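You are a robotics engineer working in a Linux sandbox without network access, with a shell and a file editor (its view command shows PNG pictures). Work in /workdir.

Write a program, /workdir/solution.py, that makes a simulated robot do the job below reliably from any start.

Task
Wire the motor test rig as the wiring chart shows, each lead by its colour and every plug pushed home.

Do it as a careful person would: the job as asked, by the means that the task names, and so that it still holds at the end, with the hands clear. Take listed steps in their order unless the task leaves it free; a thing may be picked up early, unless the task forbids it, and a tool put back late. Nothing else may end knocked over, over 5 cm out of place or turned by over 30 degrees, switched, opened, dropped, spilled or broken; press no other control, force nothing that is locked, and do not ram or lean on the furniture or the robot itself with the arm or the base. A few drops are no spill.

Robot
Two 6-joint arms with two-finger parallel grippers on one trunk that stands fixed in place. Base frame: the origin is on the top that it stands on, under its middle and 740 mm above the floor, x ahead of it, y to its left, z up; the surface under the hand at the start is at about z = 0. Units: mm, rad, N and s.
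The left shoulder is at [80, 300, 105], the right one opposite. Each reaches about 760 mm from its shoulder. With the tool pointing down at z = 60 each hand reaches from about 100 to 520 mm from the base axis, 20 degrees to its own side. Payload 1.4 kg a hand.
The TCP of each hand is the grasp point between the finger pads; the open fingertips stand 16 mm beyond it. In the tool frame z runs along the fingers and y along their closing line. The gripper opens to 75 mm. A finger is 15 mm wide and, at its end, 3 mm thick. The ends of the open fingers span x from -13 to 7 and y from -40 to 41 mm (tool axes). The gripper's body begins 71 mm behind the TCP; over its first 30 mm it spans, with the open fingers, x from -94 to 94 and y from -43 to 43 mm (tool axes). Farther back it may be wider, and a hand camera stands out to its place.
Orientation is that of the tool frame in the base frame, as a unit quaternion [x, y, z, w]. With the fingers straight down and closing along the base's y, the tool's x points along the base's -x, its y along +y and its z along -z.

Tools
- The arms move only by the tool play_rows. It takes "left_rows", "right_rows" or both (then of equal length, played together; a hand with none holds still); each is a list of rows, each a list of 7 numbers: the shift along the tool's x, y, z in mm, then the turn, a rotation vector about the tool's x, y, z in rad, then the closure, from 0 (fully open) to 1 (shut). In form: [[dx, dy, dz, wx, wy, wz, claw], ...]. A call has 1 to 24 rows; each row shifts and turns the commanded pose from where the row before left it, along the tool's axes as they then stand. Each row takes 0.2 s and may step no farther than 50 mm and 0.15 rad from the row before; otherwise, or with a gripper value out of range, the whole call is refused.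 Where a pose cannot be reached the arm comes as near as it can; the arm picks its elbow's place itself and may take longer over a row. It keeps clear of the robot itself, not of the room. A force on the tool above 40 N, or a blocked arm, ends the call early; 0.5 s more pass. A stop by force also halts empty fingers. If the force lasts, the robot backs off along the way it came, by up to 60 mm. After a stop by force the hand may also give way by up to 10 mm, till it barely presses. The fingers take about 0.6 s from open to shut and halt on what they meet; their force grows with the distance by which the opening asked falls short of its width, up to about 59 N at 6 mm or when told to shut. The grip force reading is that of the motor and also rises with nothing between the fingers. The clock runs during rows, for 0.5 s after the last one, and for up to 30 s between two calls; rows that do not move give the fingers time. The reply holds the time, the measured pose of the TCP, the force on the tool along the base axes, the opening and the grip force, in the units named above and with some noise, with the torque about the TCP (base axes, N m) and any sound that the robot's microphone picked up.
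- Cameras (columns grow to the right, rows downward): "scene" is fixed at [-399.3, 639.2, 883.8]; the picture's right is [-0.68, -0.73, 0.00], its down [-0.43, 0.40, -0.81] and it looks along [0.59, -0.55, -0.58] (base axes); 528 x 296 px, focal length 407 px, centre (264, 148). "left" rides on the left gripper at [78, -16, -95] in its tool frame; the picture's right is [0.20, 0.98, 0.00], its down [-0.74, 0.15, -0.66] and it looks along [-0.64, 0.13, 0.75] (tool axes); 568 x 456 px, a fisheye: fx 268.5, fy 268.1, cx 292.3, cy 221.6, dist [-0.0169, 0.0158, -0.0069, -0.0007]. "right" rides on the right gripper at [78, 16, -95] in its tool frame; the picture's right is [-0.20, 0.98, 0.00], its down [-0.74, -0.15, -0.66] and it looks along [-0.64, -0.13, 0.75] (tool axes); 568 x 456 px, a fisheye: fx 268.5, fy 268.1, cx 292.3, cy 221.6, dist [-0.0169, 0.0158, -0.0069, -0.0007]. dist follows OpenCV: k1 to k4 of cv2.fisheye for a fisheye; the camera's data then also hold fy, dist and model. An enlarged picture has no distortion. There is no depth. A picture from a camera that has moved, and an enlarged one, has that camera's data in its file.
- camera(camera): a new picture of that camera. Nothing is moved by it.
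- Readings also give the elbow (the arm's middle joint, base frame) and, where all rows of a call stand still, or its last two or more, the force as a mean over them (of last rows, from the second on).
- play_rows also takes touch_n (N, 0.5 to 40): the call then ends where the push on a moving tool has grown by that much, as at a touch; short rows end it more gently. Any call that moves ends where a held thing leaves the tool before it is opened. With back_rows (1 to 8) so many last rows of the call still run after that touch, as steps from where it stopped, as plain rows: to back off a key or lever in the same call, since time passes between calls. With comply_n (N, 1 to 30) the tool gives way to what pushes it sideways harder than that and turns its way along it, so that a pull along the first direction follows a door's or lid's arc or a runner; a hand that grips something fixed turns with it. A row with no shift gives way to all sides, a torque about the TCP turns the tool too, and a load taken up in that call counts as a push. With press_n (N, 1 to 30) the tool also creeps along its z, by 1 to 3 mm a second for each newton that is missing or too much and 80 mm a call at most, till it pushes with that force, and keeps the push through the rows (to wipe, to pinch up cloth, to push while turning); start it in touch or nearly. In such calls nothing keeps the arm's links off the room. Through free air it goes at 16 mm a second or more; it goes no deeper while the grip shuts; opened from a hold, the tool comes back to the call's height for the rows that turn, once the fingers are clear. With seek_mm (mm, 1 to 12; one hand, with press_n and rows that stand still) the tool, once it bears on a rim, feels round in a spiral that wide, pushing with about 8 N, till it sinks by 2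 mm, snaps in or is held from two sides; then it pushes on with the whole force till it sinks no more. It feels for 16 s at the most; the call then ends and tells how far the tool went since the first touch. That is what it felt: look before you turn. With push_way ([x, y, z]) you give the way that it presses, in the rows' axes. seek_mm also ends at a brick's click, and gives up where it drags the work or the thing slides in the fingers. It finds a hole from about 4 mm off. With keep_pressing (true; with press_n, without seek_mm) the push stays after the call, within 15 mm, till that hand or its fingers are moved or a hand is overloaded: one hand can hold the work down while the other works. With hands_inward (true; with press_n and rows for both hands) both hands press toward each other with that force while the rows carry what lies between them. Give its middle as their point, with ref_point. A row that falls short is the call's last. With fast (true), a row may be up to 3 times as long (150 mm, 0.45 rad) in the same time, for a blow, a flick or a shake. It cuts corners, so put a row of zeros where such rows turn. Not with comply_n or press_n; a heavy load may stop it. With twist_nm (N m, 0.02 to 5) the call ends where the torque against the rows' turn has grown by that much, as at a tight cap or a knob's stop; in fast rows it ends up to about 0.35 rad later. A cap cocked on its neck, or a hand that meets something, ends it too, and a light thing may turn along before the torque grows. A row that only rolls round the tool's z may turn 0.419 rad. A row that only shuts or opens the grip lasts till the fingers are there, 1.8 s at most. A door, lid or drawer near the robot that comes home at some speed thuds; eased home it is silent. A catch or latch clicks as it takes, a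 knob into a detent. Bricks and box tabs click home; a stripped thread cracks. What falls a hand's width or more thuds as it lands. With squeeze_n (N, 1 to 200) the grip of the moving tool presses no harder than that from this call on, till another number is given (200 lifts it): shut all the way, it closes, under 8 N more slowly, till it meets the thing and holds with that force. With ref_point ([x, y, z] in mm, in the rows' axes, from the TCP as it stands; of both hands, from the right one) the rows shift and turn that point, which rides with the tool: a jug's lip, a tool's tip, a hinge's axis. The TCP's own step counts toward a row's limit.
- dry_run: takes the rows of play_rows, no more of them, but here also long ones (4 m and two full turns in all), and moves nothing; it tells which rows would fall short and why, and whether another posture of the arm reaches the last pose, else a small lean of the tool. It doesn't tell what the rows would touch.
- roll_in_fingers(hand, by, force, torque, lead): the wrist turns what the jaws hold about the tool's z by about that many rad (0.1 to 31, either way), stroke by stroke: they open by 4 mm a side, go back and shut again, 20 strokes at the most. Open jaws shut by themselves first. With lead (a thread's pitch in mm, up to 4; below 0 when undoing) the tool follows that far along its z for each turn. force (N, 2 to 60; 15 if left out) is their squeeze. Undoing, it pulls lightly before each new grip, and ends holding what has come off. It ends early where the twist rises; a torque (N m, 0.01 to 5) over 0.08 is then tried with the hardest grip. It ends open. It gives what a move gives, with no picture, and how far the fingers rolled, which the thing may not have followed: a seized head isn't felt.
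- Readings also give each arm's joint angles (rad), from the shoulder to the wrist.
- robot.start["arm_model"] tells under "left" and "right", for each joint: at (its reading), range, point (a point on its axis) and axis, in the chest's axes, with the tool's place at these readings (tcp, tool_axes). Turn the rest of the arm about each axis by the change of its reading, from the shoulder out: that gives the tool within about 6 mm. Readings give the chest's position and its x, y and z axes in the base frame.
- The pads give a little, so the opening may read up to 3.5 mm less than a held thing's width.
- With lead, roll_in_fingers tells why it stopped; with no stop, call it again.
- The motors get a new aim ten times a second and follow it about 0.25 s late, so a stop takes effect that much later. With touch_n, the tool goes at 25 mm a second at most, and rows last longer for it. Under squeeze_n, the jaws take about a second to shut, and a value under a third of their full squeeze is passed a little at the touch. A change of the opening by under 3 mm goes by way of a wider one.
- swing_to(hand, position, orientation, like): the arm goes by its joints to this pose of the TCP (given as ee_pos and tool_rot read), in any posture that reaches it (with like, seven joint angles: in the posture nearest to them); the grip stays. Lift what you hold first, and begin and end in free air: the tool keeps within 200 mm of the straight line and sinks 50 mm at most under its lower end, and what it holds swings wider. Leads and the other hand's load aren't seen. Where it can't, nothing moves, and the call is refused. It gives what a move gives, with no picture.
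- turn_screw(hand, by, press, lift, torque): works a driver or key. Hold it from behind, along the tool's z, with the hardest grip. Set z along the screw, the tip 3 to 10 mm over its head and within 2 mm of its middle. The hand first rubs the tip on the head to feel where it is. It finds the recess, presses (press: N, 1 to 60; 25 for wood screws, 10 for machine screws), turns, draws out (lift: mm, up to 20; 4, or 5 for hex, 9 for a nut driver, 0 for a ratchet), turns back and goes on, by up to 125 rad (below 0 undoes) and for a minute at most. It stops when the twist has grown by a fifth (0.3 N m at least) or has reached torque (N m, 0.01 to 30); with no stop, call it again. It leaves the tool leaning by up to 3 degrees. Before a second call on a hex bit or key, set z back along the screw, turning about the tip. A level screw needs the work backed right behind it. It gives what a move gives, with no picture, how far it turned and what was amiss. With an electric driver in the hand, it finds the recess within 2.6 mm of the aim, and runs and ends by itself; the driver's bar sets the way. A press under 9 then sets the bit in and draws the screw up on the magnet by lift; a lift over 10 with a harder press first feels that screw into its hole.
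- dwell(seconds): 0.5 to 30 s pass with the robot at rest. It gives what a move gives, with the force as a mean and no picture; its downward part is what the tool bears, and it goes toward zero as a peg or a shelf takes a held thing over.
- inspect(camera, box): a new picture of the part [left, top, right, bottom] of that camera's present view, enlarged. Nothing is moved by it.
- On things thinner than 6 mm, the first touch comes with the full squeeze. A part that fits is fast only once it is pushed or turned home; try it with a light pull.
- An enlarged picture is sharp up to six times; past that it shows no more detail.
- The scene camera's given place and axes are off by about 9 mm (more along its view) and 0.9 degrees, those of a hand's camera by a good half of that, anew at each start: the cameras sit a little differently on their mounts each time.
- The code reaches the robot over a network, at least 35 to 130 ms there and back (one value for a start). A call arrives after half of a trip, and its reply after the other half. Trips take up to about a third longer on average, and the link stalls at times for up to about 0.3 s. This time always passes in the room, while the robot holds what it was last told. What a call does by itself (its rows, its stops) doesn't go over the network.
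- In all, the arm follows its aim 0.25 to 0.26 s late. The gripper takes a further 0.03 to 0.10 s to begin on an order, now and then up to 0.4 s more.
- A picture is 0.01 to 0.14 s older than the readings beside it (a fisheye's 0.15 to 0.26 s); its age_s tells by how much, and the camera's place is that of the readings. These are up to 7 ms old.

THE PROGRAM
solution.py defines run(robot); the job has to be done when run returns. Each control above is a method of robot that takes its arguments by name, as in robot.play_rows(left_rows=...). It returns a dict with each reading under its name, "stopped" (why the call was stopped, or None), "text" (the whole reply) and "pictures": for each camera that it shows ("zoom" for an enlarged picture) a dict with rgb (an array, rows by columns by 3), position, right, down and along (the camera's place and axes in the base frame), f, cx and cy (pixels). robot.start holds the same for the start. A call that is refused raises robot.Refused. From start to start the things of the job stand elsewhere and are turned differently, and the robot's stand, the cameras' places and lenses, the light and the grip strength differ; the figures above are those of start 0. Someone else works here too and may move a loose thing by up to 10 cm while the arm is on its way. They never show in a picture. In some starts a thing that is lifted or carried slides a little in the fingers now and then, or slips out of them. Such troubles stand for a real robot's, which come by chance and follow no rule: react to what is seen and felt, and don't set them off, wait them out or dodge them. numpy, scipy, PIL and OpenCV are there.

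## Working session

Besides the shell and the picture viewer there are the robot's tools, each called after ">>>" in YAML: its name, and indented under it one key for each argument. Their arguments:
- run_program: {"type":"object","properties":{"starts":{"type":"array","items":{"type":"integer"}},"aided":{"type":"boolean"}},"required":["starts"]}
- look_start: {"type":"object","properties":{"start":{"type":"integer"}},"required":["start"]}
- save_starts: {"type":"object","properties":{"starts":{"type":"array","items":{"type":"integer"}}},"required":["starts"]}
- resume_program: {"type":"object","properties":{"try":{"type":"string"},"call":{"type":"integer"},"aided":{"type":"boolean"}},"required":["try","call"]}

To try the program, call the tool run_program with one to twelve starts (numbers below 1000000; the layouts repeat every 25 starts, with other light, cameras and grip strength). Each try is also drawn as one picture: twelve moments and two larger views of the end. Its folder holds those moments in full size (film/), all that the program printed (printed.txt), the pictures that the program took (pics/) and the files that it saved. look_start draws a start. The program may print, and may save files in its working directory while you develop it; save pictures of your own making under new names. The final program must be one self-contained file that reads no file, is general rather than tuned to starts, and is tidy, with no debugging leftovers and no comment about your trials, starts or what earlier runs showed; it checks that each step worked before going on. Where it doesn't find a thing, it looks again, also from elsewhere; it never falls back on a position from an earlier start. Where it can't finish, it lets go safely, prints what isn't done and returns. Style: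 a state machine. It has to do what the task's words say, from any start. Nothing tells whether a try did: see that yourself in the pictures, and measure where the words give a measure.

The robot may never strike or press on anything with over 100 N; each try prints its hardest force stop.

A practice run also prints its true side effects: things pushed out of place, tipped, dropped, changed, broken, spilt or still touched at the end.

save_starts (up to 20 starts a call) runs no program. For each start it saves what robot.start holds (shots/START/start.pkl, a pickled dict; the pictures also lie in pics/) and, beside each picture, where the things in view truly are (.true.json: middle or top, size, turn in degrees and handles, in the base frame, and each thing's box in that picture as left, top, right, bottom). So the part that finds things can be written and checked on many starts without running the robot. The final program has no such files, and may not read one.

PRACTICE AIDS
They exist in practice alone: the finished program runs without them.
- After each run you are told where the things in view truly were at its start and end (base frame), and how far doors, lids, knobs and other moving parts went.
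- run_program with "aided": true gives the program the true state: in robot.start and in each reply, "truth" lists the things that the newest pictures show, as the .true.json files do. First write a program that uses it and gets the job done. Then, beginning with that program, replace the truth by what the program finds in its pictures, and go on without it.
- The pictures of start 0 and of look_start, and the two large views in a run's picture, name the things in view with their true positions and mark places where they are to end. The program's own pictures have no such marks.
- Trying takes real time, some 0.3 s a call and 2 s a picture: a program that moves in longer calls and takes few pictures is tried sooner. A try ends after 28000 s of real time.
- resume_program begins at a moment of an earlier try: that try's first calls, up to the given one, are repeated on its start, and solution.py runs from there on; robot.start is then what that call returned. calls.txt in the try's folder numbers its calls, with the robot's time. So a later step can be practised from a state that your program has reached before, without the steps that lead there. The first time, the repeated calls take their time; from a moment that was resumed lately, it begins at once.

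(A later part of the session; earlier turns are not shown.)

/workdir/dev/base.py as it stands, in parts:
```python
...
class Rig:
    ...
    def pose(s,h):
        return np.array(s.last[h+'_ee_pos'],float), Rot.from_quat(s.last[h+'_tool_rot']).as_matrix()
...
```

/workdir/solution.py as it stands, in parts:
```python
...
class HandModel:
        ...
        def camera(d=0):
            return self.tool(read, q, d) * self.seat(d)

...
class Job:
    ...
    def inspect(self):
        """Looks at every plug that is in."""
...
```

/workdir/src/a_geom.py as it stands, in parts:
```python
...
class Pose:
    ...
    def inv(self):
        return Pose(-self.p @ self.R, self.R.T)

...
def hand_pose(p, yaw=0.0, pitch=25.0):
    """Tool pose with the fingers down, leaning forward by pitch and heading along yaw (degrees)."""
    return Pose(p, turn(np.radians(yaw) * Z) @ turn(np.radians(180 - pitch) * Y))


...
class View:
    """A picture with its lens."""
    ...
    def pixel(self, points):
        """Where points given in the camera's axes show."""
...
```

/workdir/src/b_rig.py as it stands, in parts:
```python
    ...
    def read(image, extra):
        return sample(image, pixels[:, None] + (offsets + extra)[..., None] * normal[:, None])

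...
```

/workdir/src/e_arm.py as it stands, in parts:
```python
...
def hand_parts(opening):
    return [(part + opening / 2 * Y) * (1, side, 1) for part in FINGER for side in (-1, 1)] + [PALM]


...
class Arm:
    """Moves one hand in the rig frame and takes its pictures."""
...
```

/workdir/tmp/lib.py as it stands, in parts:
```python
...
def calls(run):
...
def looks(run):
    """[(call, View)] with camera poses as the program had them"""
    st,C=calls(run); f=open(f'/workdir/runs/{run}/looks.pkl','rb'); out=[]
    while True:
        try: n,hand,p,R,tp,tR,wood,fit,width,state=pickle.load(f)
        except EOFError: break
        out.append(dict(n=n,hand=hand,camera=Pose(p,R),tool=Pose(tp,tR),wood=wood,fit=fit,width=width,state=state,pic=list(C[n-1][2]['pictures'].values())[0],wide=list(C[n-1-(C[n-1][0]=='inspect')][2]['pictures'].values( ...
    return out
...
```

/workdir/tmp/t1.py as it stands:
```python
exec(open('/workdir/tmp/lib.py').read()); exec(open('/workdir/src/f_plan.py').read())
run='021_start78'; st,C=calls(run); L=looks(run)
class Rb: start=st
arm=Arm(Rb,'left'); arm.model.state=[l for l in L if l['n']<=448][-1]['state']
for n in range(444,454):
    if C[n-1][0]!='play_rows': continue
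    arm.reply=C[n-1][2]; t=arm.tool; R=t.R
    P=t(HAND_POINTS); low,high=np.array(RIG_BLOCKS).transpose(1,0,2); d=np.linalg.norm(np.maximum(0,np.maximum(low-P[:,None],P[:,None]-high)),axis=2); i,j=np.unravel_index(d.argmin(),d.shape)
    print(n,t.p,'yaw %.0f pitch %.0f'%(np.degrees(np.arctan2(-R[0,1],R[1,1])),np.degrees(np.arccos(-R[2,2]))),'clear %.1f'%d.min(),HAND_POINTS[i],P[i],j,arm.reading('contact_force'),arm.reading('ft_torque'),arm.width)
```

```bash
cd /workdir; grep -n "" runs/021_start83/notes.txt | sed -n 345,470p | grep -v "seen\|  way\|crossed" | cut -c1-170 | head -110
```

```text
348:365 510s r STATE choose orange None 
349:365 510s r options [('m 2', 'gre', [-166.0, -528.0], 2.1), ('c -', 'bla', [-80.0, -63.0], 5.7), ('c +', 'red', [-114.0, -152.0], 10.8), ('s +', 'red', [-88.0, -97.0],
362:365 510s r STATE approach red controller + 
363:370 523s r hover [-113.49 -152.27    5.74] -25 -2 0.93 0.93 168 222 [ 0.36 -0.54  0.17] 
364:370 523s r way 0.3 True True [-19.67  -0.    -4.7 ] 
365:370 523s r STATE grasp red controller + 
366:370 523s r past [0. 0. 0.] out 0 
367:375 529s r low [0.32 0.12 0.65] 0.76 41 175 err [ 0.12  1.39 -2.44] 
368:377 532s r shut err [ 0.1  -0.44 -0.2 ] 9.9 
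369:377 532s r STATE lift red controller + 
370:378 534s r STATE carry red controller + 
371:379 537s r STATE check_grip red controller + 
372:381 537s r in hand [-0.02  0.    0.64 -0.   -1.   -0.  ] 0.85 9.9 
373:381 537s r STATE line_up red controller + 
374:384 540s r miss [7.26 0.51 1.05] [-0.22 -0.55  0.06] 
375:385 542s r miss [ 0.18 -0.2  -0.36] [-0.25  0.07 -0.33] 
376:385 542s r STATE push red controller + 
377:386 543s r push 2 short 10.6 [10.63  0.12 -0.01  0.08 -0.02  0.13] [-0.9, 0.3, -1.0] False 
378:387 544s r push 4 short 8.1 [ 8.06 -0.1  -0.22  0.33  0.09  0.08] [-4.4, -2.8, -1.4] False 
379:388 546s r push 7 short 3.9 [ 3.89 -0.24 -0.35  0.51  0.46  0.24] [-1.0, 3.0, 2.9] False 
380:389 547s r push 10 short 0.8 [ 0.81  0.21 -0.37  0.79  0.36  0.09] [-11.3, -4.8, 0.5] False 
381:390 549s r push 13 short -3.9 [-3.94  0.62 -0.83  0.35  0.83  0.3 ] [-10.1, 1.0, 1.4] True 
382:391 551s r pushed [-4.78  0.73 -1.32  0.32  1.31  0.4 ] [-10.5, 1.7, -0.3] True 
383:392 554s r STATE release red controller + 
384:397 558s r seated controller + [0.2 0.5] 0.75 291 yaw 0 1.0 
385:397 558s r STATE look_again red controller + 
386:397 558s r STATE overview red controller + 
387:403 564s r over -279.21503022942176 [237, 202, 296] 
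393:403 564s r STATE choose red controller + 
394:403 564s r options [('m 2', 'gre', [-166.0, -528.0], 3.3), ('c -', 'bla', [-68.0, -51.0], 7.0), ('s +', 'red', [-85.0, -89.0], 9.1), (None, 'bla', [-68.0, -51.0], 13.
399:406 574s l STATE approach red supply + 
400:411 578s l hover [-84.52 -88.96   5.57] 28 0 0.98 0.95 133 143 [0.26 0.13 0.04] 
401:411 578s l way 0.0 True True [-19.79   0.02  -4.7 ] 
402:411 578s l STATE grasp red supply + 
403:411 578s l past [0. 0. 0.] out 0 
404:416 583s l low [0.68 0.07 0.13] 0.79 44 128 err [ 0.29 -0.4  -1.27] 
405:418 586s l shut err [-0.53  0.4  -0.07] 9.9 
406:418 586s l STATE lift red supply + 
407:419 588s l STATE carry red supply + 
408:420 591s l STATE check_grip red supply + 
409:422 591s l in hand [0. 0. 0. 0. 0. 0.] 0.86 9.9 
410:422 591s l STATE line_up red supply + 
411:425 594s l miss [ 3.74  1.43 -3.46] [ 0.27  0.04 -0.22] 
412:428 596s l miss [ 0.77 -0.25  0.89] [-0.02  0.01 -0.08] 
413:429 597s l miss [-0.83 -0.48 -0.01] [0.02 0.01 0.17] 
414:429 597s l STATE push red supply + 
415:430 598s l push 2 short 11.3 [11.26  0.08  0.36  0.02  0.01  0.17] [-2.6, 0.0, -1.4] False 
416:431 600s l push 4 short 8.2 [ 8.17  0.25  0.2  -0.09  0.26  0.14] [-4.6, 0.5, -1.1] False 
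417:432 602s l push 7 short 3.4 [ 3.37  0.24  0.75 -0.21  0.72 -0.24] [-6.5, 0.7, 0.5] False 
418:433 603s l push 10 short 0.9 [ 0.86  0.12 -0.21 -0.28  0.61 -0.03] [-5.5, -0.6, 2.6] False 
419:434 605s l push 13 short -4.2 [-4.24  0.08 -0.69 -0.25  1.19 -0.13] [-12.9, 0.3, -2.7] True 
420:435 607s l pushed [-4.83 -0.2  -1.26 -0.25  1.19 -0.13] [-9.6, -0.7, 1.6] True 
421:436 611s l STATE release red supply + 
422:441 615s l seated supply + [ 0.35 -0.5 ] 0.76 147 yaw 0 1.0 
423:441 615s l STATE look_again red supply + 
424:441 615s l STATE overview red supply + 
425:447 622s l over -105.50131724055088 [218, 210, 181] 
430:447 622s l STATE choose red supply + 
431:447 622s l options [('m 2', 'gre', [-166.0, -528.0], 4.3), ('c -', 'bla', [-68.0, -51.0], 5.3), ('tUT', 'ora', [-68.0, -231.0], 9.9), (None, 'bla', [-68.0, -51.0], 12
436:447 622s l STATE approach black controller - 
437:452 630s l hover [-67.95 -52.66   5.48] -11 0 0.73 0.71 201 224 [-0.1  -1.38 -0.01] 
438:452 630s l way 8.9 True False [-4.8  -0.01 -4.69] 
439:452 630s l STATE grasp black controller - 
440:452 630s l past [0. 0. 0.] out 0 
441:457 637s l low [ 0.96  0.31 -0.03] 0.87 40 164 err [ 2.28  1.04 -4.27] 
442:459 639s l shut err [-0.44  0.13  0.06] 9.9 
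443:459 639s l STATE lift black controller - 
444:460 642s l STATE set_down black controller - 
445:460 642s l spot 6.6 [ -55.  -310.     6.2] 0 
446:464 650s l STATE let_go black controller - 
447:465 652s l STATE look_again black controller - 
448:465 652s l STATE overview black controller - 
449:477 670s r over -365.37539992084214 [266, 211, 115, 213] 
454:477 670s r STATE choose black controller - 
455:477 670s r options [('m 2', 'gre', [-166.0, -529.0], 2.4), ('c -', 'bla', [-43.0, -318.0], 4.7), ('s -', 'bla', [-59.0, 7.0], 5.4), ('tUT', 'ora', [-68.0, -230.0], 9.
458:477 670s r STATE approach black controller - 
459:482 677s r hover [ -45.29 -319.97    4.7 ] -38 -18 0.72 0.75 159 191 [-2.46 -3.08  3.66] 
460:482 677s r way 0.0 True True [-18.36  -0.02  -4.47] 
461:482 677s r STATE grasp black controller - 
462:482 677s r past [0. 0. 0.] out 0 
463:487 682s r low [ 0.43 -2.34 -0.86] 0.86 25 108 err [-1.71 -1.05 -3.46] 
464:489 684s r shut err [-0.08 -0.06  0.16] 10.3 
465:489 684s r STATE lift black controller - 
466:490 687s r STATE carry black controller - 
467:491 689s r STATE check_grip black controller - 
468:493 689s r in hand [-2.97  0.   -2.13  0.    1.    0.  ] 0.47 10.3 
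469:493 689s r STATE line_up black controller - 
470:496 692s r miss [ 6.2  0.  -1.2] [-0.47 -0.14 -0.2 ] 
```

```bash
cd /workdir; grep -n "" runs/021_start83/notes.txt | sed -n 470,680p | grep -v "seen\|  way\|crossed\|STATE\|options" | cut -c1-150 | head -120
```

```text
470:496 692s r miss [ 6.2  0.  -1.2] [-0.47 -0.14 -0.2 ] 
471:497 694s r miss [-0.25 -1.15  0.08] [-0.07 -0.03 -0.27] 
472:498 695s r miss [-0.62  0.46  0.49] [0.25 0.14 0.14] 
474:499 696s r push 2 short 11.8 [11.79 -0.78 -0.08  0.04 -0.02  0.28] [-3.2, -1.3, 0.5] False 
475:500 697s r push 4 short 10.8 [10.78 -0.89 -0.15 -0.12 -0.12  0.09] [-4.7, -1.1, -0.6] False 
476:501 699s r push 7 short 10.2 [10.2  -0.44 -0.11 -0.02 -0.27 -0.11] [-8.4, -0.1, 2.0] False 
477:502 700s r push 10 short 9.7 [ 9.66 -0.35 -0.59  0.24 -0.01  0.13] [-8.9, 1.1, 1.7] False 
478:503 702s r push 13 short 8.7 [ 8.69  0.46 -1.03  0.13 -0.12 -0.17] [-18.0, -2.4, 0.1] False 
479:504 703s r push 16 short 8.2 [ 8.17  0.46 -1.32  0.38 -0.26 -0.17] [-17.9, -1.1, 3.6] False 
480:504 703s r pushed [ 8.17  0.46 -1.32  0.38 -0.26 -0.17] [-17.9, -1.1, 3.6] False 
482:508 709s r in hand [-2.97  0.   -2.13  0.    1.    0.  ] 0.4 10.1 
484:511 712s r miss [ 4.38  0.85 -1.06] [-0.65  0.08  0.29] 
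485:512 713s r miss [-0.49 -0.54  1.11] [ 0.1  -0.11 -0.25] 
486:513 714s r miss [-0.08 -1.43  0.9 ] [ 0.2  -0.12 -0.21] 
487:514 715s r miss [ 0.07 -0.82  0.17] [-0.05 -0.01  0.06] 
488:515 717s r miss [ 0.64  1.16 -0.13] [ 0.15  0.15 -0.1 ] 
490:517 719s r push 2 short 12.1 [12.15  0.55  0.42 -0.1  -0.11  0.17] [-2.0, -1.7, 0.4] False 
491:518 720s r push 4 short 11.1 [11.06  0.84 -0.53 -0.1  -0.    0.16] [-3.2, -1.1, -0.7] False 
492:519 722s r push 7 short 10.4 [10.37  0.72  0.41  0.09 -0.   -0.  ] [-5.4, 0.4, -1.5] False 
493:520 723s r push 10 short 9.8 [9.81 0.44 0.08 0.25 0.01 0.2 ] [-9.7, -2.2, -1.5] False 
494:521 725s r push 13 short 8.9 [8.9  1.04 0.27 0.25 0.17 0.2 ] [-17.2, -1.7, 2.6] False 
495:522 726s r push 16 short 8.6 [ 8.58  1.11 -0.8   0.35  0.27  0.25] [-13.8, 1.1, -0.1] False 
496:522 726s r pushed [ 8.58  1.11 -0.8   0.35  0.27  0.25] [-13.8, 1.1, -0.1] False 
498:526 732s r in hand [-2.97  0.   -2.38  0.    1.    0.  ] 0.39 10.1 
504:537 748s r over -365.55129973278713 [265, 212, 112, 220] 
515:542 756s r hover [ -47.29 -321.93    5.74] -37 -27 0.66 0.46 153 213 [-2.61 -1.78  2.49] 
516:542 756s r way 0.0 True True [-17.63  -0.07  -4.17] 
518:542 756s r past [0. 0. 0.] out 0 
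519:547 761s r low [ 1.29 -0.25  0.91] 0.55 18 118 err [ 0.28 -1.77 -3.44] 
520:549 764s r shut err [-0.83 -0.09  0.02] 10.3 
524:553 768s r in hand [-0.32  0.    3.4  -0.   -5.98 -0.  ] 0.73 10.3 
526:556 772s r miss [ 4.53  0.42 -0.34] [-0.24 -0.11  0.05] 
528:557 773s r push 2 short 12.8 [12.77 -0.22  1.04  0.06 -0.5  -0.05] [-7.2, -1.7, 2.0] False 
529:558 774s r push 4 short 12.5 [12.48 -0.22  3.4   0.26 -0.5   0.06] [-7.2, -1.7, 1.7] False 
530:559 776s r push 7 short 12.2 [12.23 -0.39  2.89  0.51 -0.48  0.06] [-5.7, -2.2, -0.9] False 
531:560 777s r push 10 short 11.6 [11.63 -0.27  1.99  0.26 -0.23  0.05] [-7.4, 1.3, -1.2] False 
532:561 778s r push 13 short 11.1 [11.11 -0.2   1.71  0.31  0.02  0.19] [-9.4, 1.6, 0.6] False 
533:562 780s r push 16 short 10.4 [10.41  0.4   0.99  0.31 -0.07  0.2 ] [-14.9, -0.7, 0.9] False 
534:562 780s r pushed [10.41  0.4   0.99  0.31 -0.07  0.2 ] [-14.9, -0.7, 0.9] False 
536:566 786s r in hand [-0.32  0.    3.4  -0.   -5.98 -0.  ] 0.75 10.3 
538:569 789s r miss [ 5.62 -1.1  -0.53] [-0.15  0.26  0.03] 
539:570 790s r miss [0.18 1.06 0.13] [-0.16  0.13  0.03] 
540:571 791s r miss [-0.75 -0.51  0.26] [ 0.1  -0.13  0.04] 
542:572 793s r push 2 short 12.8 [12.84  0.72  0.59  0.15 -0.48 -0.04] [-3.3, -1.8, -0.2] False 
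543:573 794s r push 4 short 12.5 [12.54  0.72  0.63  0.35 -0.38 -0.2 ] [-2.8, -0.7, -0.1] False 
544:574 795s r push 7 short 12.1 [12.12  0.95  0.41  0.6  -0.47 -0.19] [-7.3, -0.2, 2.6] False 
545:575 796s r push 10 short 11.6 [11.61  1.1   0.23  0.55 -0.12 -0.11] [-8.7, -1.1, 5.0] False 
546:576 798s r push 13 short 10.8 [10.79  1.58  0.37  0.75  0.04 -0.02] [-18.3, -1.7, 5.0] False 
547:577 799s r push 16 short 10.3 [10.26  1.52 -0.66  0.75  0.05 -0.02] [-21.6, -1.8, 3.1] False 
548:577 799s r pushed [10.26  1.52 -0.66  0.75  0.05 -0.02] [-21.6, -1.8, 3.1] False 
550:581 805s r in hand [-0.32  0.    3.4  -0.   -5.98 -0.  ] 0.75 10.3 
552:584 808s r miss [ 5.13  0.72 -1.23] [-0.14  0.01 -0.27] 
553:585 810s r miss [ 0.55 -0.2   0.04] [0.31 0.03 0.09] 
555:586 811s r push 2 short 12.9 [12.93  0.19  2.43 -0.1  -0.5  -0.37] [-4.4, -2.5, -0.6] False 
556:587 812s r push 4 short 12.3 [12.32  0.74  1.77  0.21 -0.64 -0.46] [-6.0, -3.5, -1.3] False 
557:588 813s r push 7 short 11.7 [11.69  0.91  1.79  0.61 -0.73 -0.25] [-7.2, -1.9, 4.2] False 
558:589 815s r push 10 short 10.7 [10.7   1.26  1.91  0.51 -0.73 -0.29] [-15.7, -2.7, 2.5] False 
559:590 816s r push 13 short 10.3 [10.3   1.51  2.25  0.76 -0.63 -0.31] [-17.4, -1.5, 6.5] False 
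560:591 817s r push 16 short 9.5 [ 9.48  1.12  1.9   0.56 -0.73 -0.15] [-18.4, -1.4, 2.7] False 
561:591 817s r pushed [ 9.48  1.12  1.9   0.56 -0.73 -0.15] [-18.4, -1.4, 2.7] False 
563:595 823s r in hand [-0.25  0.    3.04 -0.   -4.99 -0.  ] 0.75 10.3 
565:598 826s r miss [ 2.65 -0.44 -0.92] [-0.42  0.41 -0.23] 
566:599 828s r miss [-0.4  -0.29 -0.6 ] [-0.27  0.   -0.01] 
568:600 829s r push 2 short 13.4 [13.4  -0.39  2.2   0.54 -0.5  -0.09] [-4.0, -2.4, -0.1] False 
569:601 830s r push 4 short 12.8 [12.82 -0.51  1.5   0.49 -0.76  0.01] [-2.2, -1.6, -1.3] False 
570:602 831s r push 7 short 12.4 [12.42 -0.12  1.02  0.29 -0.35 -0.11] [-2.7, 2.8, -0.7] False 
571:603 833s r push 10 short 11.9 [11.92  0.27  0.83  0.44 -0.4  -0.15] [-8.9, 0.0, 2.2] False 
572:604 834s r push 13 short 11.1 [11.08  0.61  0.21  0.38 -0.08 -0.06] [-11.4, 1.4, 3.2] False 
573:605 836s r push 16 short 10.4 [10.36  0.62 -0.2   0.43 -0.24  0.1 ] [-16.2, -0.7, 5.5] False 
574:605 836s r pushed [10.36  0.62 -0.2   0.43 -0.24  0.1 ] [-16.2, -0.7, 5.5] False 
576:609 841s r in hand [-0.25  0.    3.04 -0.   -4.99 -0.  ] 0.75 10.1 
578:612 844s r miss [6.45 0.97 0.85] [ 0.36 -0.22  0.08] 
579:613 846s r miss [-0.15  0.37  0.78] [0.2  0.04 0.13] 
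580:614 847s r miss [-0.4  -0.63  0.15] [-0.3  -0.39 -0.13] 
582:615 848s r push 2 short 12.4 [12.43  0.06  1.21  0.16 -0.38 -0.54] [-5.6, -1.5, 1.2] False 
583:616 849s r push 4 short 12.5 [12.5  -0.28  0.41  0.26 -0.47 -0.48] [-3.4, -0.9, 1.0] False 
584:617 850s r push 7 short 12.0 [12.   -0.03  0.12  0.26 -0.37 -0.49] [-6.0, -0.4, 1.1] False 
585:618 852s r push 10 short 11.2 [11.16 -0.13  0.44  0.41  0.05 -0.29] [-11.0, -0.5, 4.4] False 
586:619 853s r push 13 short 10.2 [10.18  0.63 -0.38  0.56 -0.2  -0.33] [-18.9, -1.2, 2.6] False 
587:620 855s r push 16 short 9.8 [ 9.79  0.64 -0.75  0.46 -0.36 -0.39] [-18.9, 0.2, 3.4] False 
588:620 855s r pushed [ 9.79  0.64 -0.75  0.46 -0.36 -0.39] [-18.9, 0.2, 3.4] False 
590:624 860s r in hand [-0.19  0.    2.44 -0.   -3.99 -0.  ] 0.77 10.1 
592:627 864s r miss [ 3.36  0.21 -3.87] [-0.03  0.24 -0.03] 
593:630 865s r miss [-0.19 -0.09  1.74] [-0.03  0.3  -0.24] 
594:631 866s r miss [-0.31 -0.27  0.75] [-0.09  0.29  0.13] 
596:632 868s r push 2 short 12.5 [12.53 -0.51 -2.    0.07 -0.21  0.09] [-2.9, -1.6, 0.1] False 
597:633 869s r push 4 short 10.8 [10.76 -0.79 -1.8   0.02 -0.63 -0.06] [-4.1, -2.3, -1.2] False 
598:634 870s r push 7 short 8.7 [ 8.73 -1.03 -1.7   0.01 -0.22  0.18] [-5.8, -0.9, -1.8] False 
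599:635 872s r push 10 short 5.1 [ 5.08 -0.8  -2.17 -0.35  0.15  0.1 ] [-2.8, -0.4, -1.3] False 
600:636 873s r push 13 short 2.6 [ 2.57 -0.57 -3.07 -0.35  0.15  0.1 ] [-8.1, -2.3, -4.3] False 
601:637 875s r push 16 short -1.1 [-1.06 -0.35 -3.45 -0.46  0.41  0.29] [-9.6, 1.4, -3.0] False 
602:638 876s r pushed [-2.58 -0.64 -4.41 -0.97  0.51  0.28] [-9.3, -0.7, -5.6] True 
604:644 885s r seated controller - [-0.1  0. ] 0.75 206 yaw 0 1.0 
607:652 894s r over -365.40409827186477 [233, 212, 113, 213] 
616:661 910s l over -105.65577344458087 [184, 175, 153] 
625:664 919s l seated supply + [ 0.2 -0.5] 0.76 141 yaw 0 1.0 
626:670 925s l took [-0.29  0.32  1.42 -0.18  0.03 -0.  ] True 
627:672 929s l pull 5 [ 2.62  0.54  2.69  0.01 -0.19  0.17] {'snap'} 
628:673 931s l pull 9 [42.21 -7.88 13.89 -1.99 -9.63  0.89] {'pop', 'snap'} 
630:674 933s l spot 7.8 [ -55.  -110.     6.2] 0 
634:685 948s l over -131.06375327079084 [173, 181, 168] 
645:690 956s l hover [-48.51  23.35   5.47] 64 0 0.89 0.83 80 103 [-2.27  1.83 -0.02] 
646:690 956s l way 2.0 True True [-19.79   0.03  -4.7 ] 
648:690 956s l past [ 5.29 -4.58 -0.  ] out 0 
649:695 962s l low [ 1.77 -0.75  0.02] 0.75 44 55 err [ 0.92  1.14 -3.05] 
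650:697 964s l shut err [-0.18  0.35 -0.63] 9.9 
654:701 969s l in hand [-0.02  0.    0.62 -0.   -1.   -0.  ] 0.85 9.9 
656:704 972s l miss [ 5.93  0.33 -2.29] [0.12 0.41 0.4 ] 
657:707 974s l miss [-0.64  1.3   0.44] [-0.27  0.07  0.12] 
658:708 975s l miss [-0.52 -1.03  0.64] [ 0.12 -0.14 -0.  ] 
659:709 976s l miss [ 0.21  0.49 -0.04] [ 0.2  -0.15  0.14] 
661:710 977s l push 2 short 13.5 [13.45 -0.37  0.32 -0.1  -0.04 -0.06] [-2.0, 0.6, -0.7] False 
662:711 978s l push 4 short 11.1 [11.05  1.   -0.56  0.12  0.32  0.  ] [-1.2, 0.0, -2.6] False 
663:712 980s l push 7 short 7.4 [ 7.35  0.39 -0.28 -0.11  0.79 -0.42] [-5.8, 1.5, -2.8] False 
664:713 982s l push 10 short 2.9 [ 2.94  0.07 -0.45 -0.15  1.04 -0.31] [-4.5, -1.7, -0.2] False 
665:714 984s l push 13 short -2.9 [-2.88  0.03 -1.09 -0.12  1.4  -0.41] [-12.5, 0.5, -4.1] True 
666:715 986s l pushed [-3.69 -0.07 -1.36 -0.37  1.15 -0.37] [-18.4, 2.4, -1.9] True 
668:721 994s l seated supply - [0.2 0. ] 0.77 205 yaw 0 0.93 
671:727 1000s l over -189.2422641002063 [230, 188, 229] 
680:732 1006s l hover [ -46.44 -102.98    5.57] 20 0 0.99 0.95 158 195 [-0.04 -0.1   0.01] 
```

```bash
cd /workdir; python3 tmp/t1.py; sed -n 1,60p src/c_plug.py
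```

```text
444 [-26.88 -57.42  33.66] yaw 32 pitch 33 clear 7.0 [-22.  -15.5  -9. ] [ -7.04 -63.44  53.04] 0 [-6.8, -5.5, 10.6] [0.24, -0.77, -0.07] 0.0
445 [-34.23 -47.86  33.63] yaw 33 pitch 33 clear 12.6 [-36. -25. -42.] [-12.55 -66.96  87.02] 0 [-18.7, 0.3, 19.4] [-0.22, -2.04, -0.35] 18.2
446 [-38.7  -44.85  28.96] yaw 33 pitch 33 clear 14.2 [-60. -62. -70.] [  9.76 -95.5  115.16] 5 [-8.0, 2.9, 2.0] [-0.04, -0.47, 0.01] 17.1
449 [-38.09 -48.22  29.54] yaw 34 pitch 32 clear 15.0 [-40.67 -28.17 -53.  ] [-14.92 -70.93  94.37] 0 [-10.6, 2.9, 2.4] [-0.25, -0.9, 0.02] 17.9
450 [-38.54 -48.95  29.98] yaw 34 pitch 32 clear 14.7 [-40.67 -28.17 -53.  ] [-14.54 -71.46  94.57] 0 [-11.0, 3.0, 7.7] [-0.41, -1.16, 0.02] 17.5
451 [-36.32 -47.24  22.67] yaw 35 pitch 34 clear 9.4 [-60. -62. -70.] [ 11.42 -95.39 110.68] 5 [-23.6, 1.3, 25.1] [-0.61, -2.84, -0.19] 16.7
452 [-39.89 -42.97  24.42] yaw 36 pitch 34 clear 10.7 [-60. -62. -70.] [  9.14 -92.58 110.91] 5 [-2.3, -1.1, 5.8] [0.02, -0.47, -0.06] 16.3
453 [-37.58 -45.4   22.88] yaw 35 pitch 34 clear 8.9 [-60. -62. -70.] [ 11.   -94.34 109.99] 5 [-2.3, 0.5, 0.3] [0.1, 0.02, -0.02] 0.0


# ---------------------------------------------------------------- the plugs

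TINTS = {  # (log R/G, log B/G) of each lead, less that of the table
    "red": (0.85, 0.17), "orange": (0.37, -0.45), "yellow": (-0.03, -0.8),
    "green": (-0.75, -0.25), "blue": (-0.6, 0.83), "black": (-0.17, 0.28),
}


class Shape:
    """A kind of plug.  Its frame sits in the body's front face, x along the pin, z up."""

    def __init__(self, section, body, pin, boot):
        self.body, self.pin, self.boot = body, pin, boot
        self.half = np.max(section)
        corners = np.c_[np.zeros(len(section)), section[np.argsort(np.arctan2(*section.T))]]
        sides = zip(corners, np.roll(corners, 1, 0))
        self.rim = np.vstack([np.linspace(a, b, int(np.linalg.norm(b - a) / 0.6), False) for a, b in sides])
        circle = np.array([(np.cos(a), np.sin(a)) for a in np.arange(12) * np.pi / 6])
        self.parts = [np.array([(x, y, z) for x, ring in rings for y, z in ring]) for rings in (
            [(0, section), (-body, section)],
            [(-body, 4.0 * circle), (-body - boot, 3.0 * circle)],
            [(-body - boot, 2.2 * circle), (-body - boot - 30, 6 * circle)])]


def section(half, flat):
    return np.array([(a * y, b * z) for y, z in ((half, flat), (flat, half)) for a in (-1, 1) for b in (-1, 1)])


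BANANA = Shape(section(5.5, 2.28), body=25.8, pin=14.0, boot=10.0)
BLADE = Shape(section(6.0, 5.2), body=24.7, pin=7.0, boot=10.0)


def shape_of(colour):
    return BLADE if colour == "orange" else BANANA


def tint_of(rgb):
    """Log R/G, log B/G and log brightness."""
    level = np.log(rgb + 8)
    return np.stack([level[..., 0] - level[..., 1], level[..., 2] - level[..., 1], level.mean(-1)], -1)


def table_tint(view):
    """The tint of the bare table in front of the rig, or None if too little of it shows."""
    xs, ys = np.meshgrid(np.arange(-260, -15, 6.0), view.camera.p[1] + np.arange(-150, 150, 6.0))
    points = view.camera.inv()(np.c_[xs.ravel(), ys.ravel(), np.zeros(xs.size)])
    tints = tint_of(sample(view.image, view.pixel(points))[view.shows(points)])
    tints = tints[(tints[:, 0] > 0) & (tints[:, 0] < 0.45) & (tints[:, 1] < -0.05) & (tints[:, 1] > -0.6)]
    return np.median(tints, 0) if len(tints) > 60 else None


def find_colours(view, table):
    """Marks in a picture where each lead's colour shows.  table is the tint of the bare table."""
    tint = tint_of(view.image) - table
    hue, level = tint[..., :2], tint[..., 2]
    names = [name for name in TINTS if name != "black"]
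    share = hue @ unit([TINTS[name] for name in names]).T.astype(np.float32)
    vivid = (view.image / np.exp([table[0], 0, table[1]]).astype(np.float32)).std(2)
```

```bash
cd /workdir; python3 dev/sheet.py 021_start83 482 487 493 542 547 553 556 595 -c 4 -w 400
```

```text
(no output)
```

View /workdir/tmp/a.png

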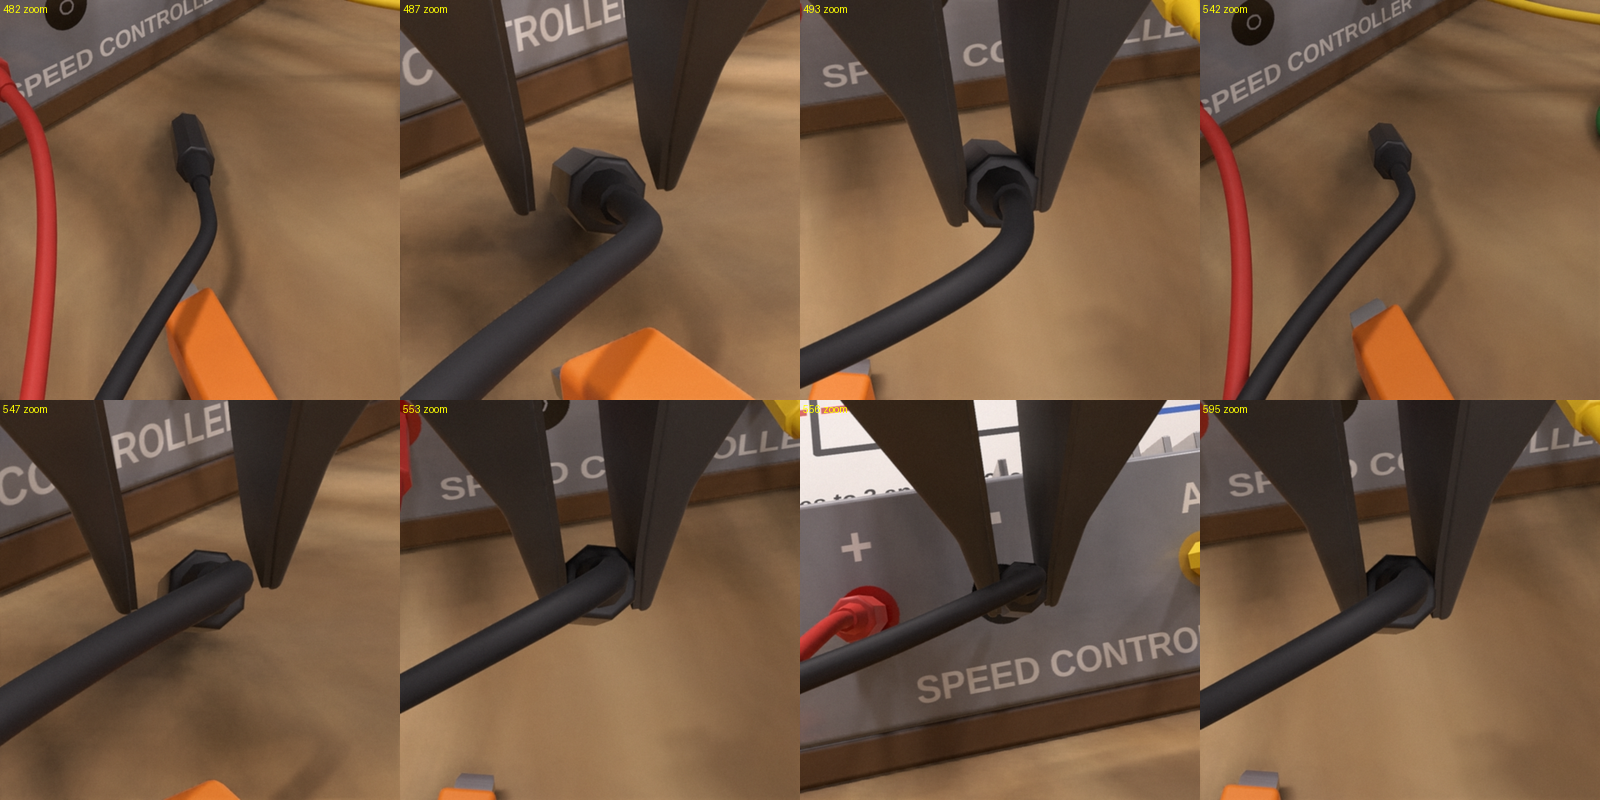

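```bash
cd /workdir; grep -n "def filled" -A6 src/a_geom.py; cat > tmp/t2.py <<'E'
exec(open('/workdir/tmp/lib.py').read()); exec(open('/workdir/src/f_plan.py').read())
from scipy.spatial import ConvexHull
run='021_start78'; st,C=calls(run); L=looks(run)
class Rb: start=st
arm=Arm(Rb,'left')
edge=np.vstack([np.linspace((0,34,92.5),(0,-76,92.5),111),np.linspace((0,-76,92.5),(60,-76,92.5),61),np.linspace((0,-90.5,82.5),(0,-165,82.5),75),np.linspace((0,-76,92.5),(0,-76,40),53)])
for n in range(1,len(C)+1):
    if C[n-1][0]!='play_rows' or isinstance(C[n-1][2],str) or 'left_rows' not in C[n-1][1]: continue
    r=C[n-1][2]; F=np.array(r['left_contact_force']); T=np.array(r['left_ft_torque'])
    if np.linalg.norm(F)<20 or n<430: continue
    arm.model.state=[l for l in L if l['n']<=n and l['hand']=='left'][-1]['state']
    arm.reply=r; t=arm.tool; R=t.R
    e=t.inv()(edge); best=None
    for k,part in enumerate(hand_parts(arm.width)):
        H=ConvexHull(part).equations; d=(e@H[:,:3].T+H[:,3]).max(1); i=d.argmin()
        if best is None or d[i]<best[0]: best=(round(d[i],1),k,edge[i],e[i])
    print(n,t.p,'yaw %.0f pitch %.0f'%(np.degrees(np.arctan2(-R[0,1],R[1,1])),np.degrees(np.arccos(-R[2,2]))),F,T,arm.width,best, 'corner',t.inv()(np.array([0,-76,92.5])))
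E
python3 tmp/t2.py | cut -c1-230 | head -30
```

```text
89:def filled(corners, count=7):
90-    """Points on all the lines between the corners of a convex part."""
91-    first, second = np.triu_indices(len(corners), 1)
92-    return np.linspace(corners[first], corners[second], count).reshape(-1, 3)
93-
94-
95-def jacobian(f, steps):
445 [-34.29 -47.93  33.91] yaw 33 pitch 33 [-18.7   0.3  19.4] [-0.22 -2.04 -0.35] 18.2 (np.float64(12.2), 2, array([  0. , -73. ,  92.5]), array([-45.32, -36.59, -42.96])) corner [-44.01 -39.11 -43.94]
451 [-36.32 -47.24  22.67] yaw 35 pitch 34 [-23.6   1.3  25.1] [-0.61 -2.84 -0.19] 16.7 (np.float64(11.6), 4, array([   0.  , -115.67,   82.5 ]), array([-27.27, -73.56, -58.55])) corner [-50.8  -40.58 -52.87]
763 [-33.62 -45.19  33.44] yaw 33 pitch 33 [-16.7   0.4  21.4] [-0.51 -2.07 -0.23] 17.9 (np.float64(11.9), 2, array([  0. , -71. ,  92.5]), array([-45.36, -36.38, -43.63])) corner [-43.21 -40.56 -45.34]
767 [-37.78 -43.86  33.24] yaw 34 pitch 31 [-16.5   3.7  13.7] [-0.42 -1.73 -0.05] 17.9 (np.float64(13.2), 2, array([  0. , -70. ,  92.5]), array([-46.81, -37.87, -44.69])) corner [-44.17 -42.86 -46.73]
768 [-36.36 -45.71  32.23] yaw 34 pitch 32 [-16.3   3.2  19.1] [-0.59 -1.97  0.03] 17.5 (np.float64(12.6), 2, array([  0. , -71. ,  92.5]), array([-46.44, -37.42, -45.14])) corner [-44.2  -41.56 -46.81]
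965 [-33.48 -46.04  33.07] yaw 33 pitch 33 [-16.4   1.5  19.6] [-0.52 -2.01 -0.15] 17.9 (np.float64(11.8), 2, array([  0. , -71. ,  92.5]), array([-45.6 , -35.86, -43.7 ])) corner [-43.43 -40.03 -45.4 ]
971 [-36.86 -43.78  23.64] yaw 34 pitch 33 [-22.9   4.5  26. ] [-0.88 -2.96 -0.09] 16.7 (np.float64(12.3), 4, array([   0.  , -112.65,   82.5 ]), array([-28.13, -73.76, -57.75])) corner [-49.65 -42.77 -53.32]
990 [-33.46 -44.64  33.61] yaw 33 pitch 33 [-15.1  -0.7  20.6] [-0.35 -1.91 -0.17] 17.9 (np.float64(11.8), 2, array([  0. , -70. ,  92.5]), array([-45.19, -36.25, -43.29])) corner [-42.6  -41.27 -45.3 ]
995 [-37.27 -43.87  33.1 ] yaw 34 pitch 32 [-20.1   6.   17.2] [-0.77 -2.25  0.02] 17.5 (np.float64(13.1), 2, array([  0. , -69. ,  92.5]), array([-46.95, -37.01, -44.44])) corner [-43.84 -42.79 -46.86]
1014 [-33.57 -44.82  34.09] yaw 34 pitch 34 [-16.    0.9  20.8] [-0.56 -2.02 -0.12] 17.9 (np.float64(11.9), 2, array([  0. , -70. ,  92.5]), array([-45.11, -36.1 , -42.83])) corner [-42.5  -41.09 -44.91]
1020 [-36.71 -50.16  24.14] yaw 33 pitch 32 [-19.    4.6  22.9] [-0.83 -2.53  0.  ] 17.1 (np.float64(14.3), 4, array([   0. , -119.7,   82.5]), array([-27.21, -75.81, -55.7 ])) corner [-51.74 -38.71 -50.14]
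1039 [-33.74 -45.14  34.16] yaw 33 pitch 33 [-16.2   2.7  19.7] [-0.51 -1.95 -0.16] 17.9 (np.float64(11.9), 2, array([  0. , -70. ,  92.5]), array([-45.29, -35.69, -42.83])) corner [-42.69 -40.69 -44.9 ]
1043 [-39.74 -41.49  34.06] yaw 34 pitch 32 [-21.7   3.7  17.6] [-0.46 -2.24 -0.14] 17.9 (np.float64(15.6), 2, array([  0. , -68. ,  92.5]), array([-48.13, -39.25, -42.9 ])) corner [-44.63 -45.88 -45.7 ]
1044 [-40.01 -42.23  30.95] yaw 34 pitch 31 [-25.7   3.2  21. ] [-0.4  -2.63 -0.21] 17.5 (np.float64(15.3), 2, array([  0. , -70. ,  92.5]), array([-48.96, -40.31, -46.24])) corner [-46.32 -45.29 -48.29]
1061 [-32.5  -45.69  34.39] yaw 34 pitch 33 [-16.1  -0.5  21.5] [-0.37 -1.98 -0.23] 17.9 (np.float64(10.8), 2, array([  0. , -70. ,  92.5]), array([-44.28, -35.1 , -42.78])) corner [-41.64 -40.08 -44.84]
1065 [-41.03 -41.25  34.14] yaw 34 pitch 32 [-16.1   2.6  14.5] [-0.33 -1.73 -0.09] 17.5 (np.float64(16.7), 2, array([  0. , -69. ,  92.5]), array([-48.67, -40.52, -42.99])) corner [-45.63 -46.3  -45.51]
1066 [-40.4  -41.65  32.22] yaw 34 pitch 32 [-19.7   1.4  22.8] [-0.48 -2.33 -0.16] 16.7 (np.float64(16.7), 2, array([  0. , -69. ,  92.5]), array([-49.42, -40.17, -44.25])) corner [-46.37 -45.97 -46.71]
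1085 [-34.58 -45.18  33.22] yaw 33 pitch 33 [-18.1  -1.5  21. ] [-0.43 -2.15 -0.19] 17.9 (np.float64(12.6), 2, array([  0. , -71. ,  92.5]), array([-45.94, -36.93, -43.62])) corner [-43.77 -41.1  -45.33]
1091 [-39.09 -45.68  23.82] yaw 35 pitch 32 [-23.1   4.8  25.6] [-0.81 -2.82 -0.01] 16.7 (np.float64(12.7), 4, array([   0.  , -113.66,   82.5 ]), array([-27.91, -74.39, -57.28])) corner [-50.35 -42.85 -52.86]
1110 [-33.8  -44.53  32.61] yaw 34 pitch 33 [-17.4   0.6  21.2] [-0.55 -2.04 -0.13] 17.9 (np.float64(11.9), 2, array([  0. , -70. ,  92.5]), array([-45.87, -36.22, -44.3 ])) corner [-43.26 -41.2  -46.38]
1115 [-37.15 -42.96  32.63] yaw 34 pitch 32 [-23.8   5.7  20.4] [-0.57 -2.57 -0.03] 17.5 (np.float64(13.0), 2, array([  0. , -69. ,  92.5]), array([-46.93, -37.48, -45.12])) corner [-43.82 -43.24 -47.62]
1134 [-33.88 -48.45  32.86] yaw 33 pitch 32 [-18.7  -2.7  21.4] [-0.23 -2.22 -0.26] 18.2 (np.float64(11.6), 2, array([  0. , -73. ,  92.5]), array([-45.38, -36.23, -43.99])) corner [-44.06 -38.74 -44.97]
1138 [-37.56 -46.7   32.18] yaw 34 pitch 32 [-16.9   1.9  12.6] [-0.21 -1.7  -0.2 ] 17.9 (np.float64(13.2), 2, array([  0. , -73. ,  92.5]), array([-47.11, -38.19, -45.43])) corner [-45.78 -40.67 -46.45]
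1139 [-36.89 -48.35  31.47] yaw 34 pitch 32 [-17.9   0.6  17.8] [-0.37 -2.1  -0.18] 17.5 (np.float64(12.9), 2, array([  0. , -73. ,  92.5]), array([-47.29, -37.12, -45.58])) corner [-45.93 -39.59 -46.61]
1158 [-33.64 -45.68  34.06] yaw 33 pitch 33 [-15.2   0.1  21.4] [-0.44 -1.87 -0.2 ] 17.9 (np.float64(12.1), 2, array([  0. , -71. ,  92.5]), array([-45.04, -36.45, -42.78])) corner [-42.87 -40.62 -44.47]
1163 [-39.08 -44.78  32.26] yaw 34 pitch 31 [-18.9   6.   16.8] [-0.58 -2.05 -0.02] 16.7 (np.float64(14.1), 2, array([  0. , -71. ,  92.5]), array([-47.72, -38.52, -45.64])) corner [-45.5  -42.66 -47.35]
1182 [-34.33 -48.63  33.78] yaw 33 pitch 32 [-17.4  -2.6  22.3] [-0.23 -1.99 -0.29] 18.2 (np.float64(12.3), 2, array([  0. , -73. ,  92.5]), array([-45.6 , -36.25, -42.75])) corner [-44.29 -38.77 -43.72]
1187 [-38.58 -47.11  31.72] yaw 34 pitch 31 [-20.6   3.9  14.5] [-0.41 -2.1  -0.12] 17.5 (np.float64(13.9), 2, array([  0. , -72. ,  92.5]), array([-47.88, -38.15, -45.33])) corner [-46.05 -41.44 -46.69]
1206 [-34.58 -44.92  33.62] yaw 33 pitch 33 [-18.6   3.1  19.3] [-0.58 -2.   -0.16] 17.9 (np.float64(12.8), 2, array([  0. , -71. ,  92.5]), array([-45.75, -37.17, -43.23])) corner [-43.59 -41.34 -44.94]
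1212 [-37.09 -51.51  24.53] yaw 33 pitch 32 [-21.5   5.5  25.2] [-0.74 -2.48 -0.03] 16.7 (np.float64(14.7), 4, array([   0.  , -121.71,   82.5 ]), array([-26.52, -76.74, -55.43])) corner [-52.05 -37.99 -49.44]
```

```bash
cd /workdir; ls runs | sed 's/_start.*//' | uniq -c | tr '\n' ' '; ls runs/021_start78 runs/021_start78/film; ls dev old tmp | head -150 | tr '\n' ' '
```

```text
      1 002       1 004       2 005       3 006       1 007       1 008       1 009       2 010       3 011      12 012      12 013      12 014      12 015       3 016      12 017      12 018      12 019      12 020      12 021 runs/021_start78:
calls.pkl
calls.txt
film
film.png
looks.pkl
notes.txt
pics
printed.txt
solution.py

runs/021_start78/film:
00_0s.png
01_49s.png
02_110s.png
03_180s.png
04_281s.png
05_431s.png
06_661s.png
07_814s.png
08_1010s.png
09_1253s.png
10_1626s.png
11_1922s.png
dev: att.py ba.py base.py cam.py e1.py e2.py e3.py e4.py e5.py e6.py e7.py final_sheet.py hook_unplug.py kin.py lint.py mont.py msgs.py pushes.py reach.py rec.py replay.py rigfit.py sheet.py stops.py summ.sh  old: src_v21 src_v22 src_v23 src_v24 src_v25 src_v26  tmp: Vall.pkl a.png a1.png a2.png a3.png b.png ba3.txt ba9.txt ba_005_start0.pkl ba_006_start3.pkl ba_006_start9.pkl blind.pkl blind.py c.png c_plug_v22.py calls.py chk.py cmp.py e1.py e2.py e3.py ed.py fitA.pkl fitB.pkl g1.txt g2.txt gap.py h.py hl.py inh.pkl inh.py inh2.py inh3.pkl inh3.py inh4.py inh5.py inh6.py k.py lag.py lag2.py lib.py m.py mask_left.png mask_right.png mos.py mosaic.png mosaic_005_start0.png mosaic_006_start3.png mosaic_006_start9.png o1.txt o2.txt p.py pl.py pnp.pkl reach.py replay.log rp s.py s0.png s1.py s2.py scenes0.png scenes1.png scenes2.png seat0.pkl second.pkl second.py src_before src_v1 t1.py t10.py t11.py t12.py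 t13.py t14.py t15.py t2.py t3.py t4.py t5.py t6.py t7.py t8.py t9.py tips.py tips2.py v.py x.png 
```

```bash
cd /workdir; python3 dev/sheet.py 021_start78 440 442 447 448 -c 2 -w 700
```

```text
(no output)
```

View /workdir/tmp/a.png

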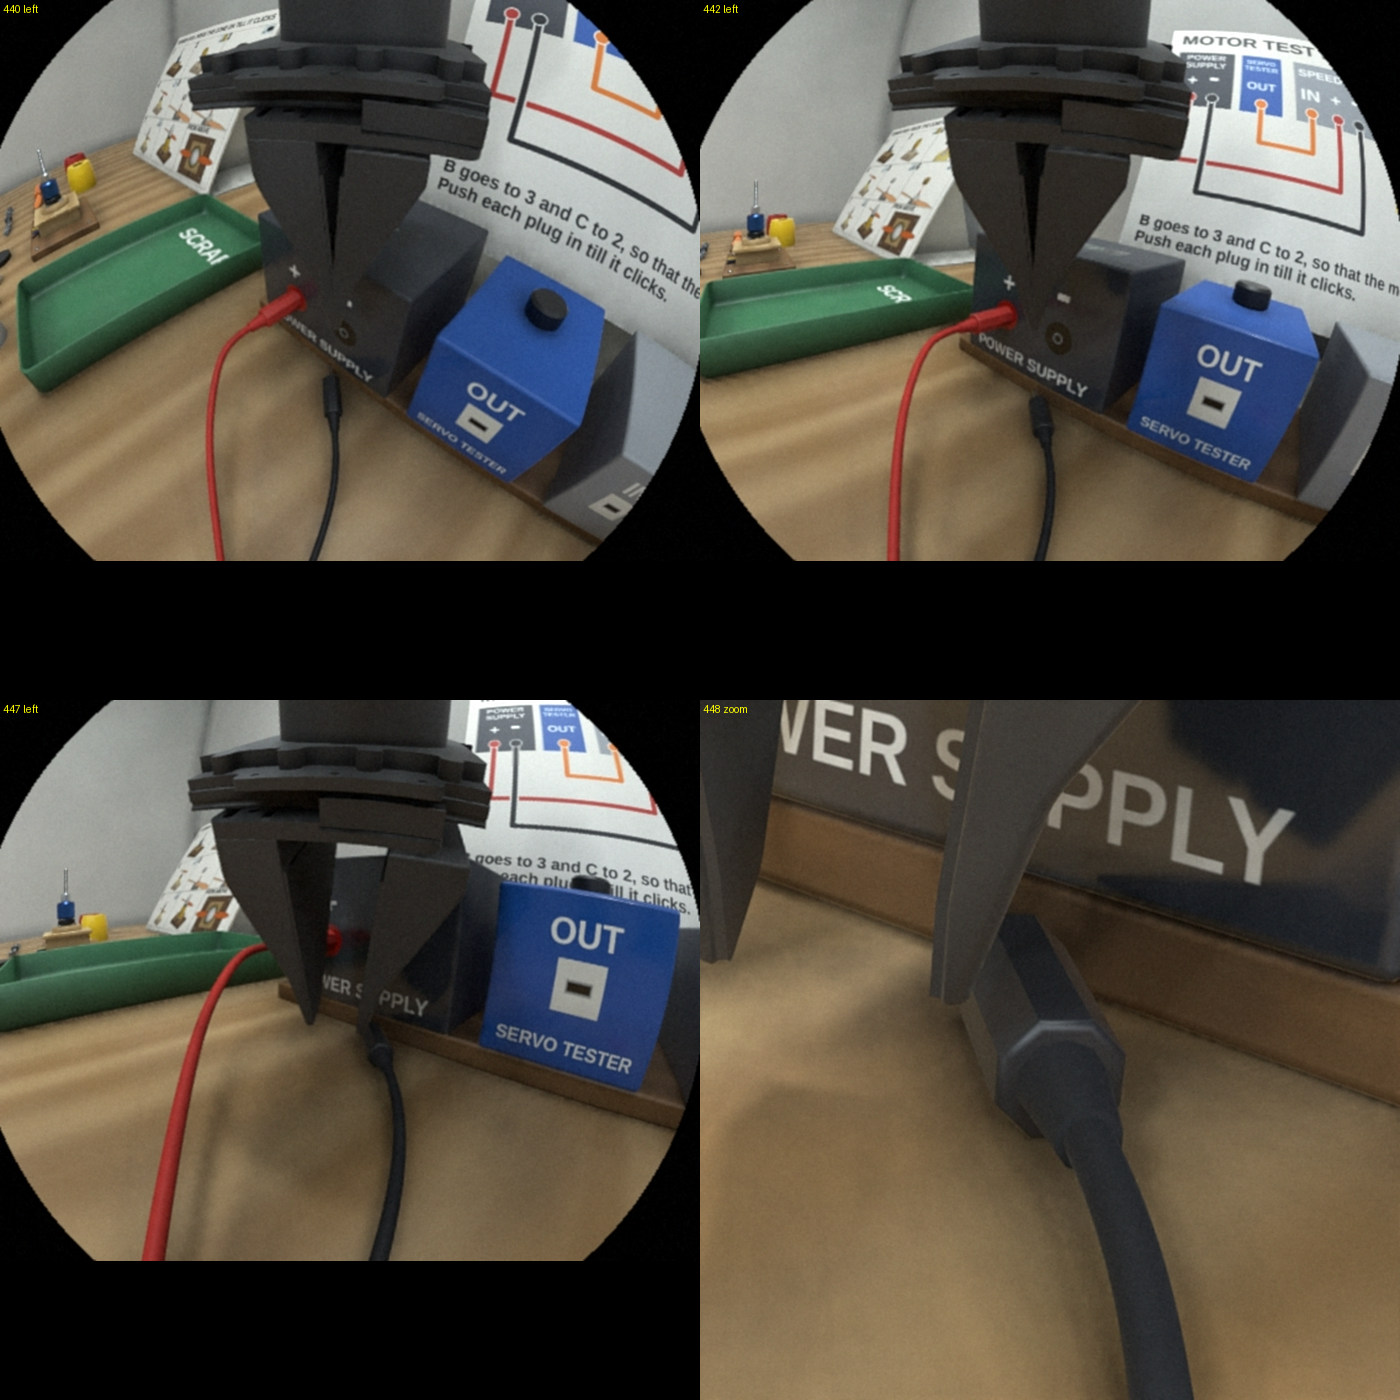

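```bash
cd /workdir; cp solution.py tmp/solution_dev26.py; grep -n "def hand_pose" -A8 src/a_geom.py; cat src/a_geom.py > solution.py; cat >> solution.py <<'E'


def run(robot):
    import pickle
    out = []
    def go(hand, pose):
        try:
            r = robot.swing_to(hand=hand, position=[float(v) for v in pose.p], orientation=[float(v) for v in Rotation.from_matrix(pose.R).as_quat()])
            return r
        except Exception as e:
            print(hand, e)
    robot.play_rows(left_rows=[[0, 0, 0, 0, 0, 0, 0.76]] * 4, right_rows=[[0, 0, 0, 0, 0, 0, 0]] * 4)
    go("right", hand_pose((330, -110, 260), 70, 62))
    for yaw in (0, -45, -90, 45, 90):
        r = go("left", hand_pose((340, 70, 150), yaw, 0))
        if r is None:
            continue
        wide = robot.camera(camera="right")
        p = wide["pictures"]["right"]
        v = View(p)
        mid = np.array(r["left_ee_pos"]) + (0, 0, 50)
        u = v.pixel(v.as_read.inv()(mid))
        box = [int(np.clip(u[0] - 110, 0, 340)), int(np.clip(u[1] - 110, 0, 230))]
        z = robot.inspect(camera="right", box=box + [box[0] + 220, box[1] + 220])
        s = robot.start["pictures"]["scene"]
        vs = View(s)
        u = vs.pixel(vs.as_read.inv()(mid))
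        z2 = robot.inspect(camera="scene", box=[int(u[0] - 45), int(u[1] - 45), int(u[0] + 45), int(u[1] + 45)])
        out.append((r, wide, z, z2))
    pickle.dump(out, open("hand.pkl", "wb"))
E
```

```text
84:def hand_pose(p, yaw=0.0, pitch=25.0):
85-    """Tool pose with the fingers down, leaning forward by pitch and heading along yaw (degrees)."""
86-    return Pose(p, turn(np.radians(yaw) * Z) @ turn(np.radians(180 - pitch) * Y))
87-
88-
89-def filled(corners, count=7):
90-    """Points on all the lines between the corners of a convex part."""
91-    first, second = np.triu_indices(len(corners), 1)
92-    return np.linspace(corners[first], corners[second], count).reshape(-1, 3)
```

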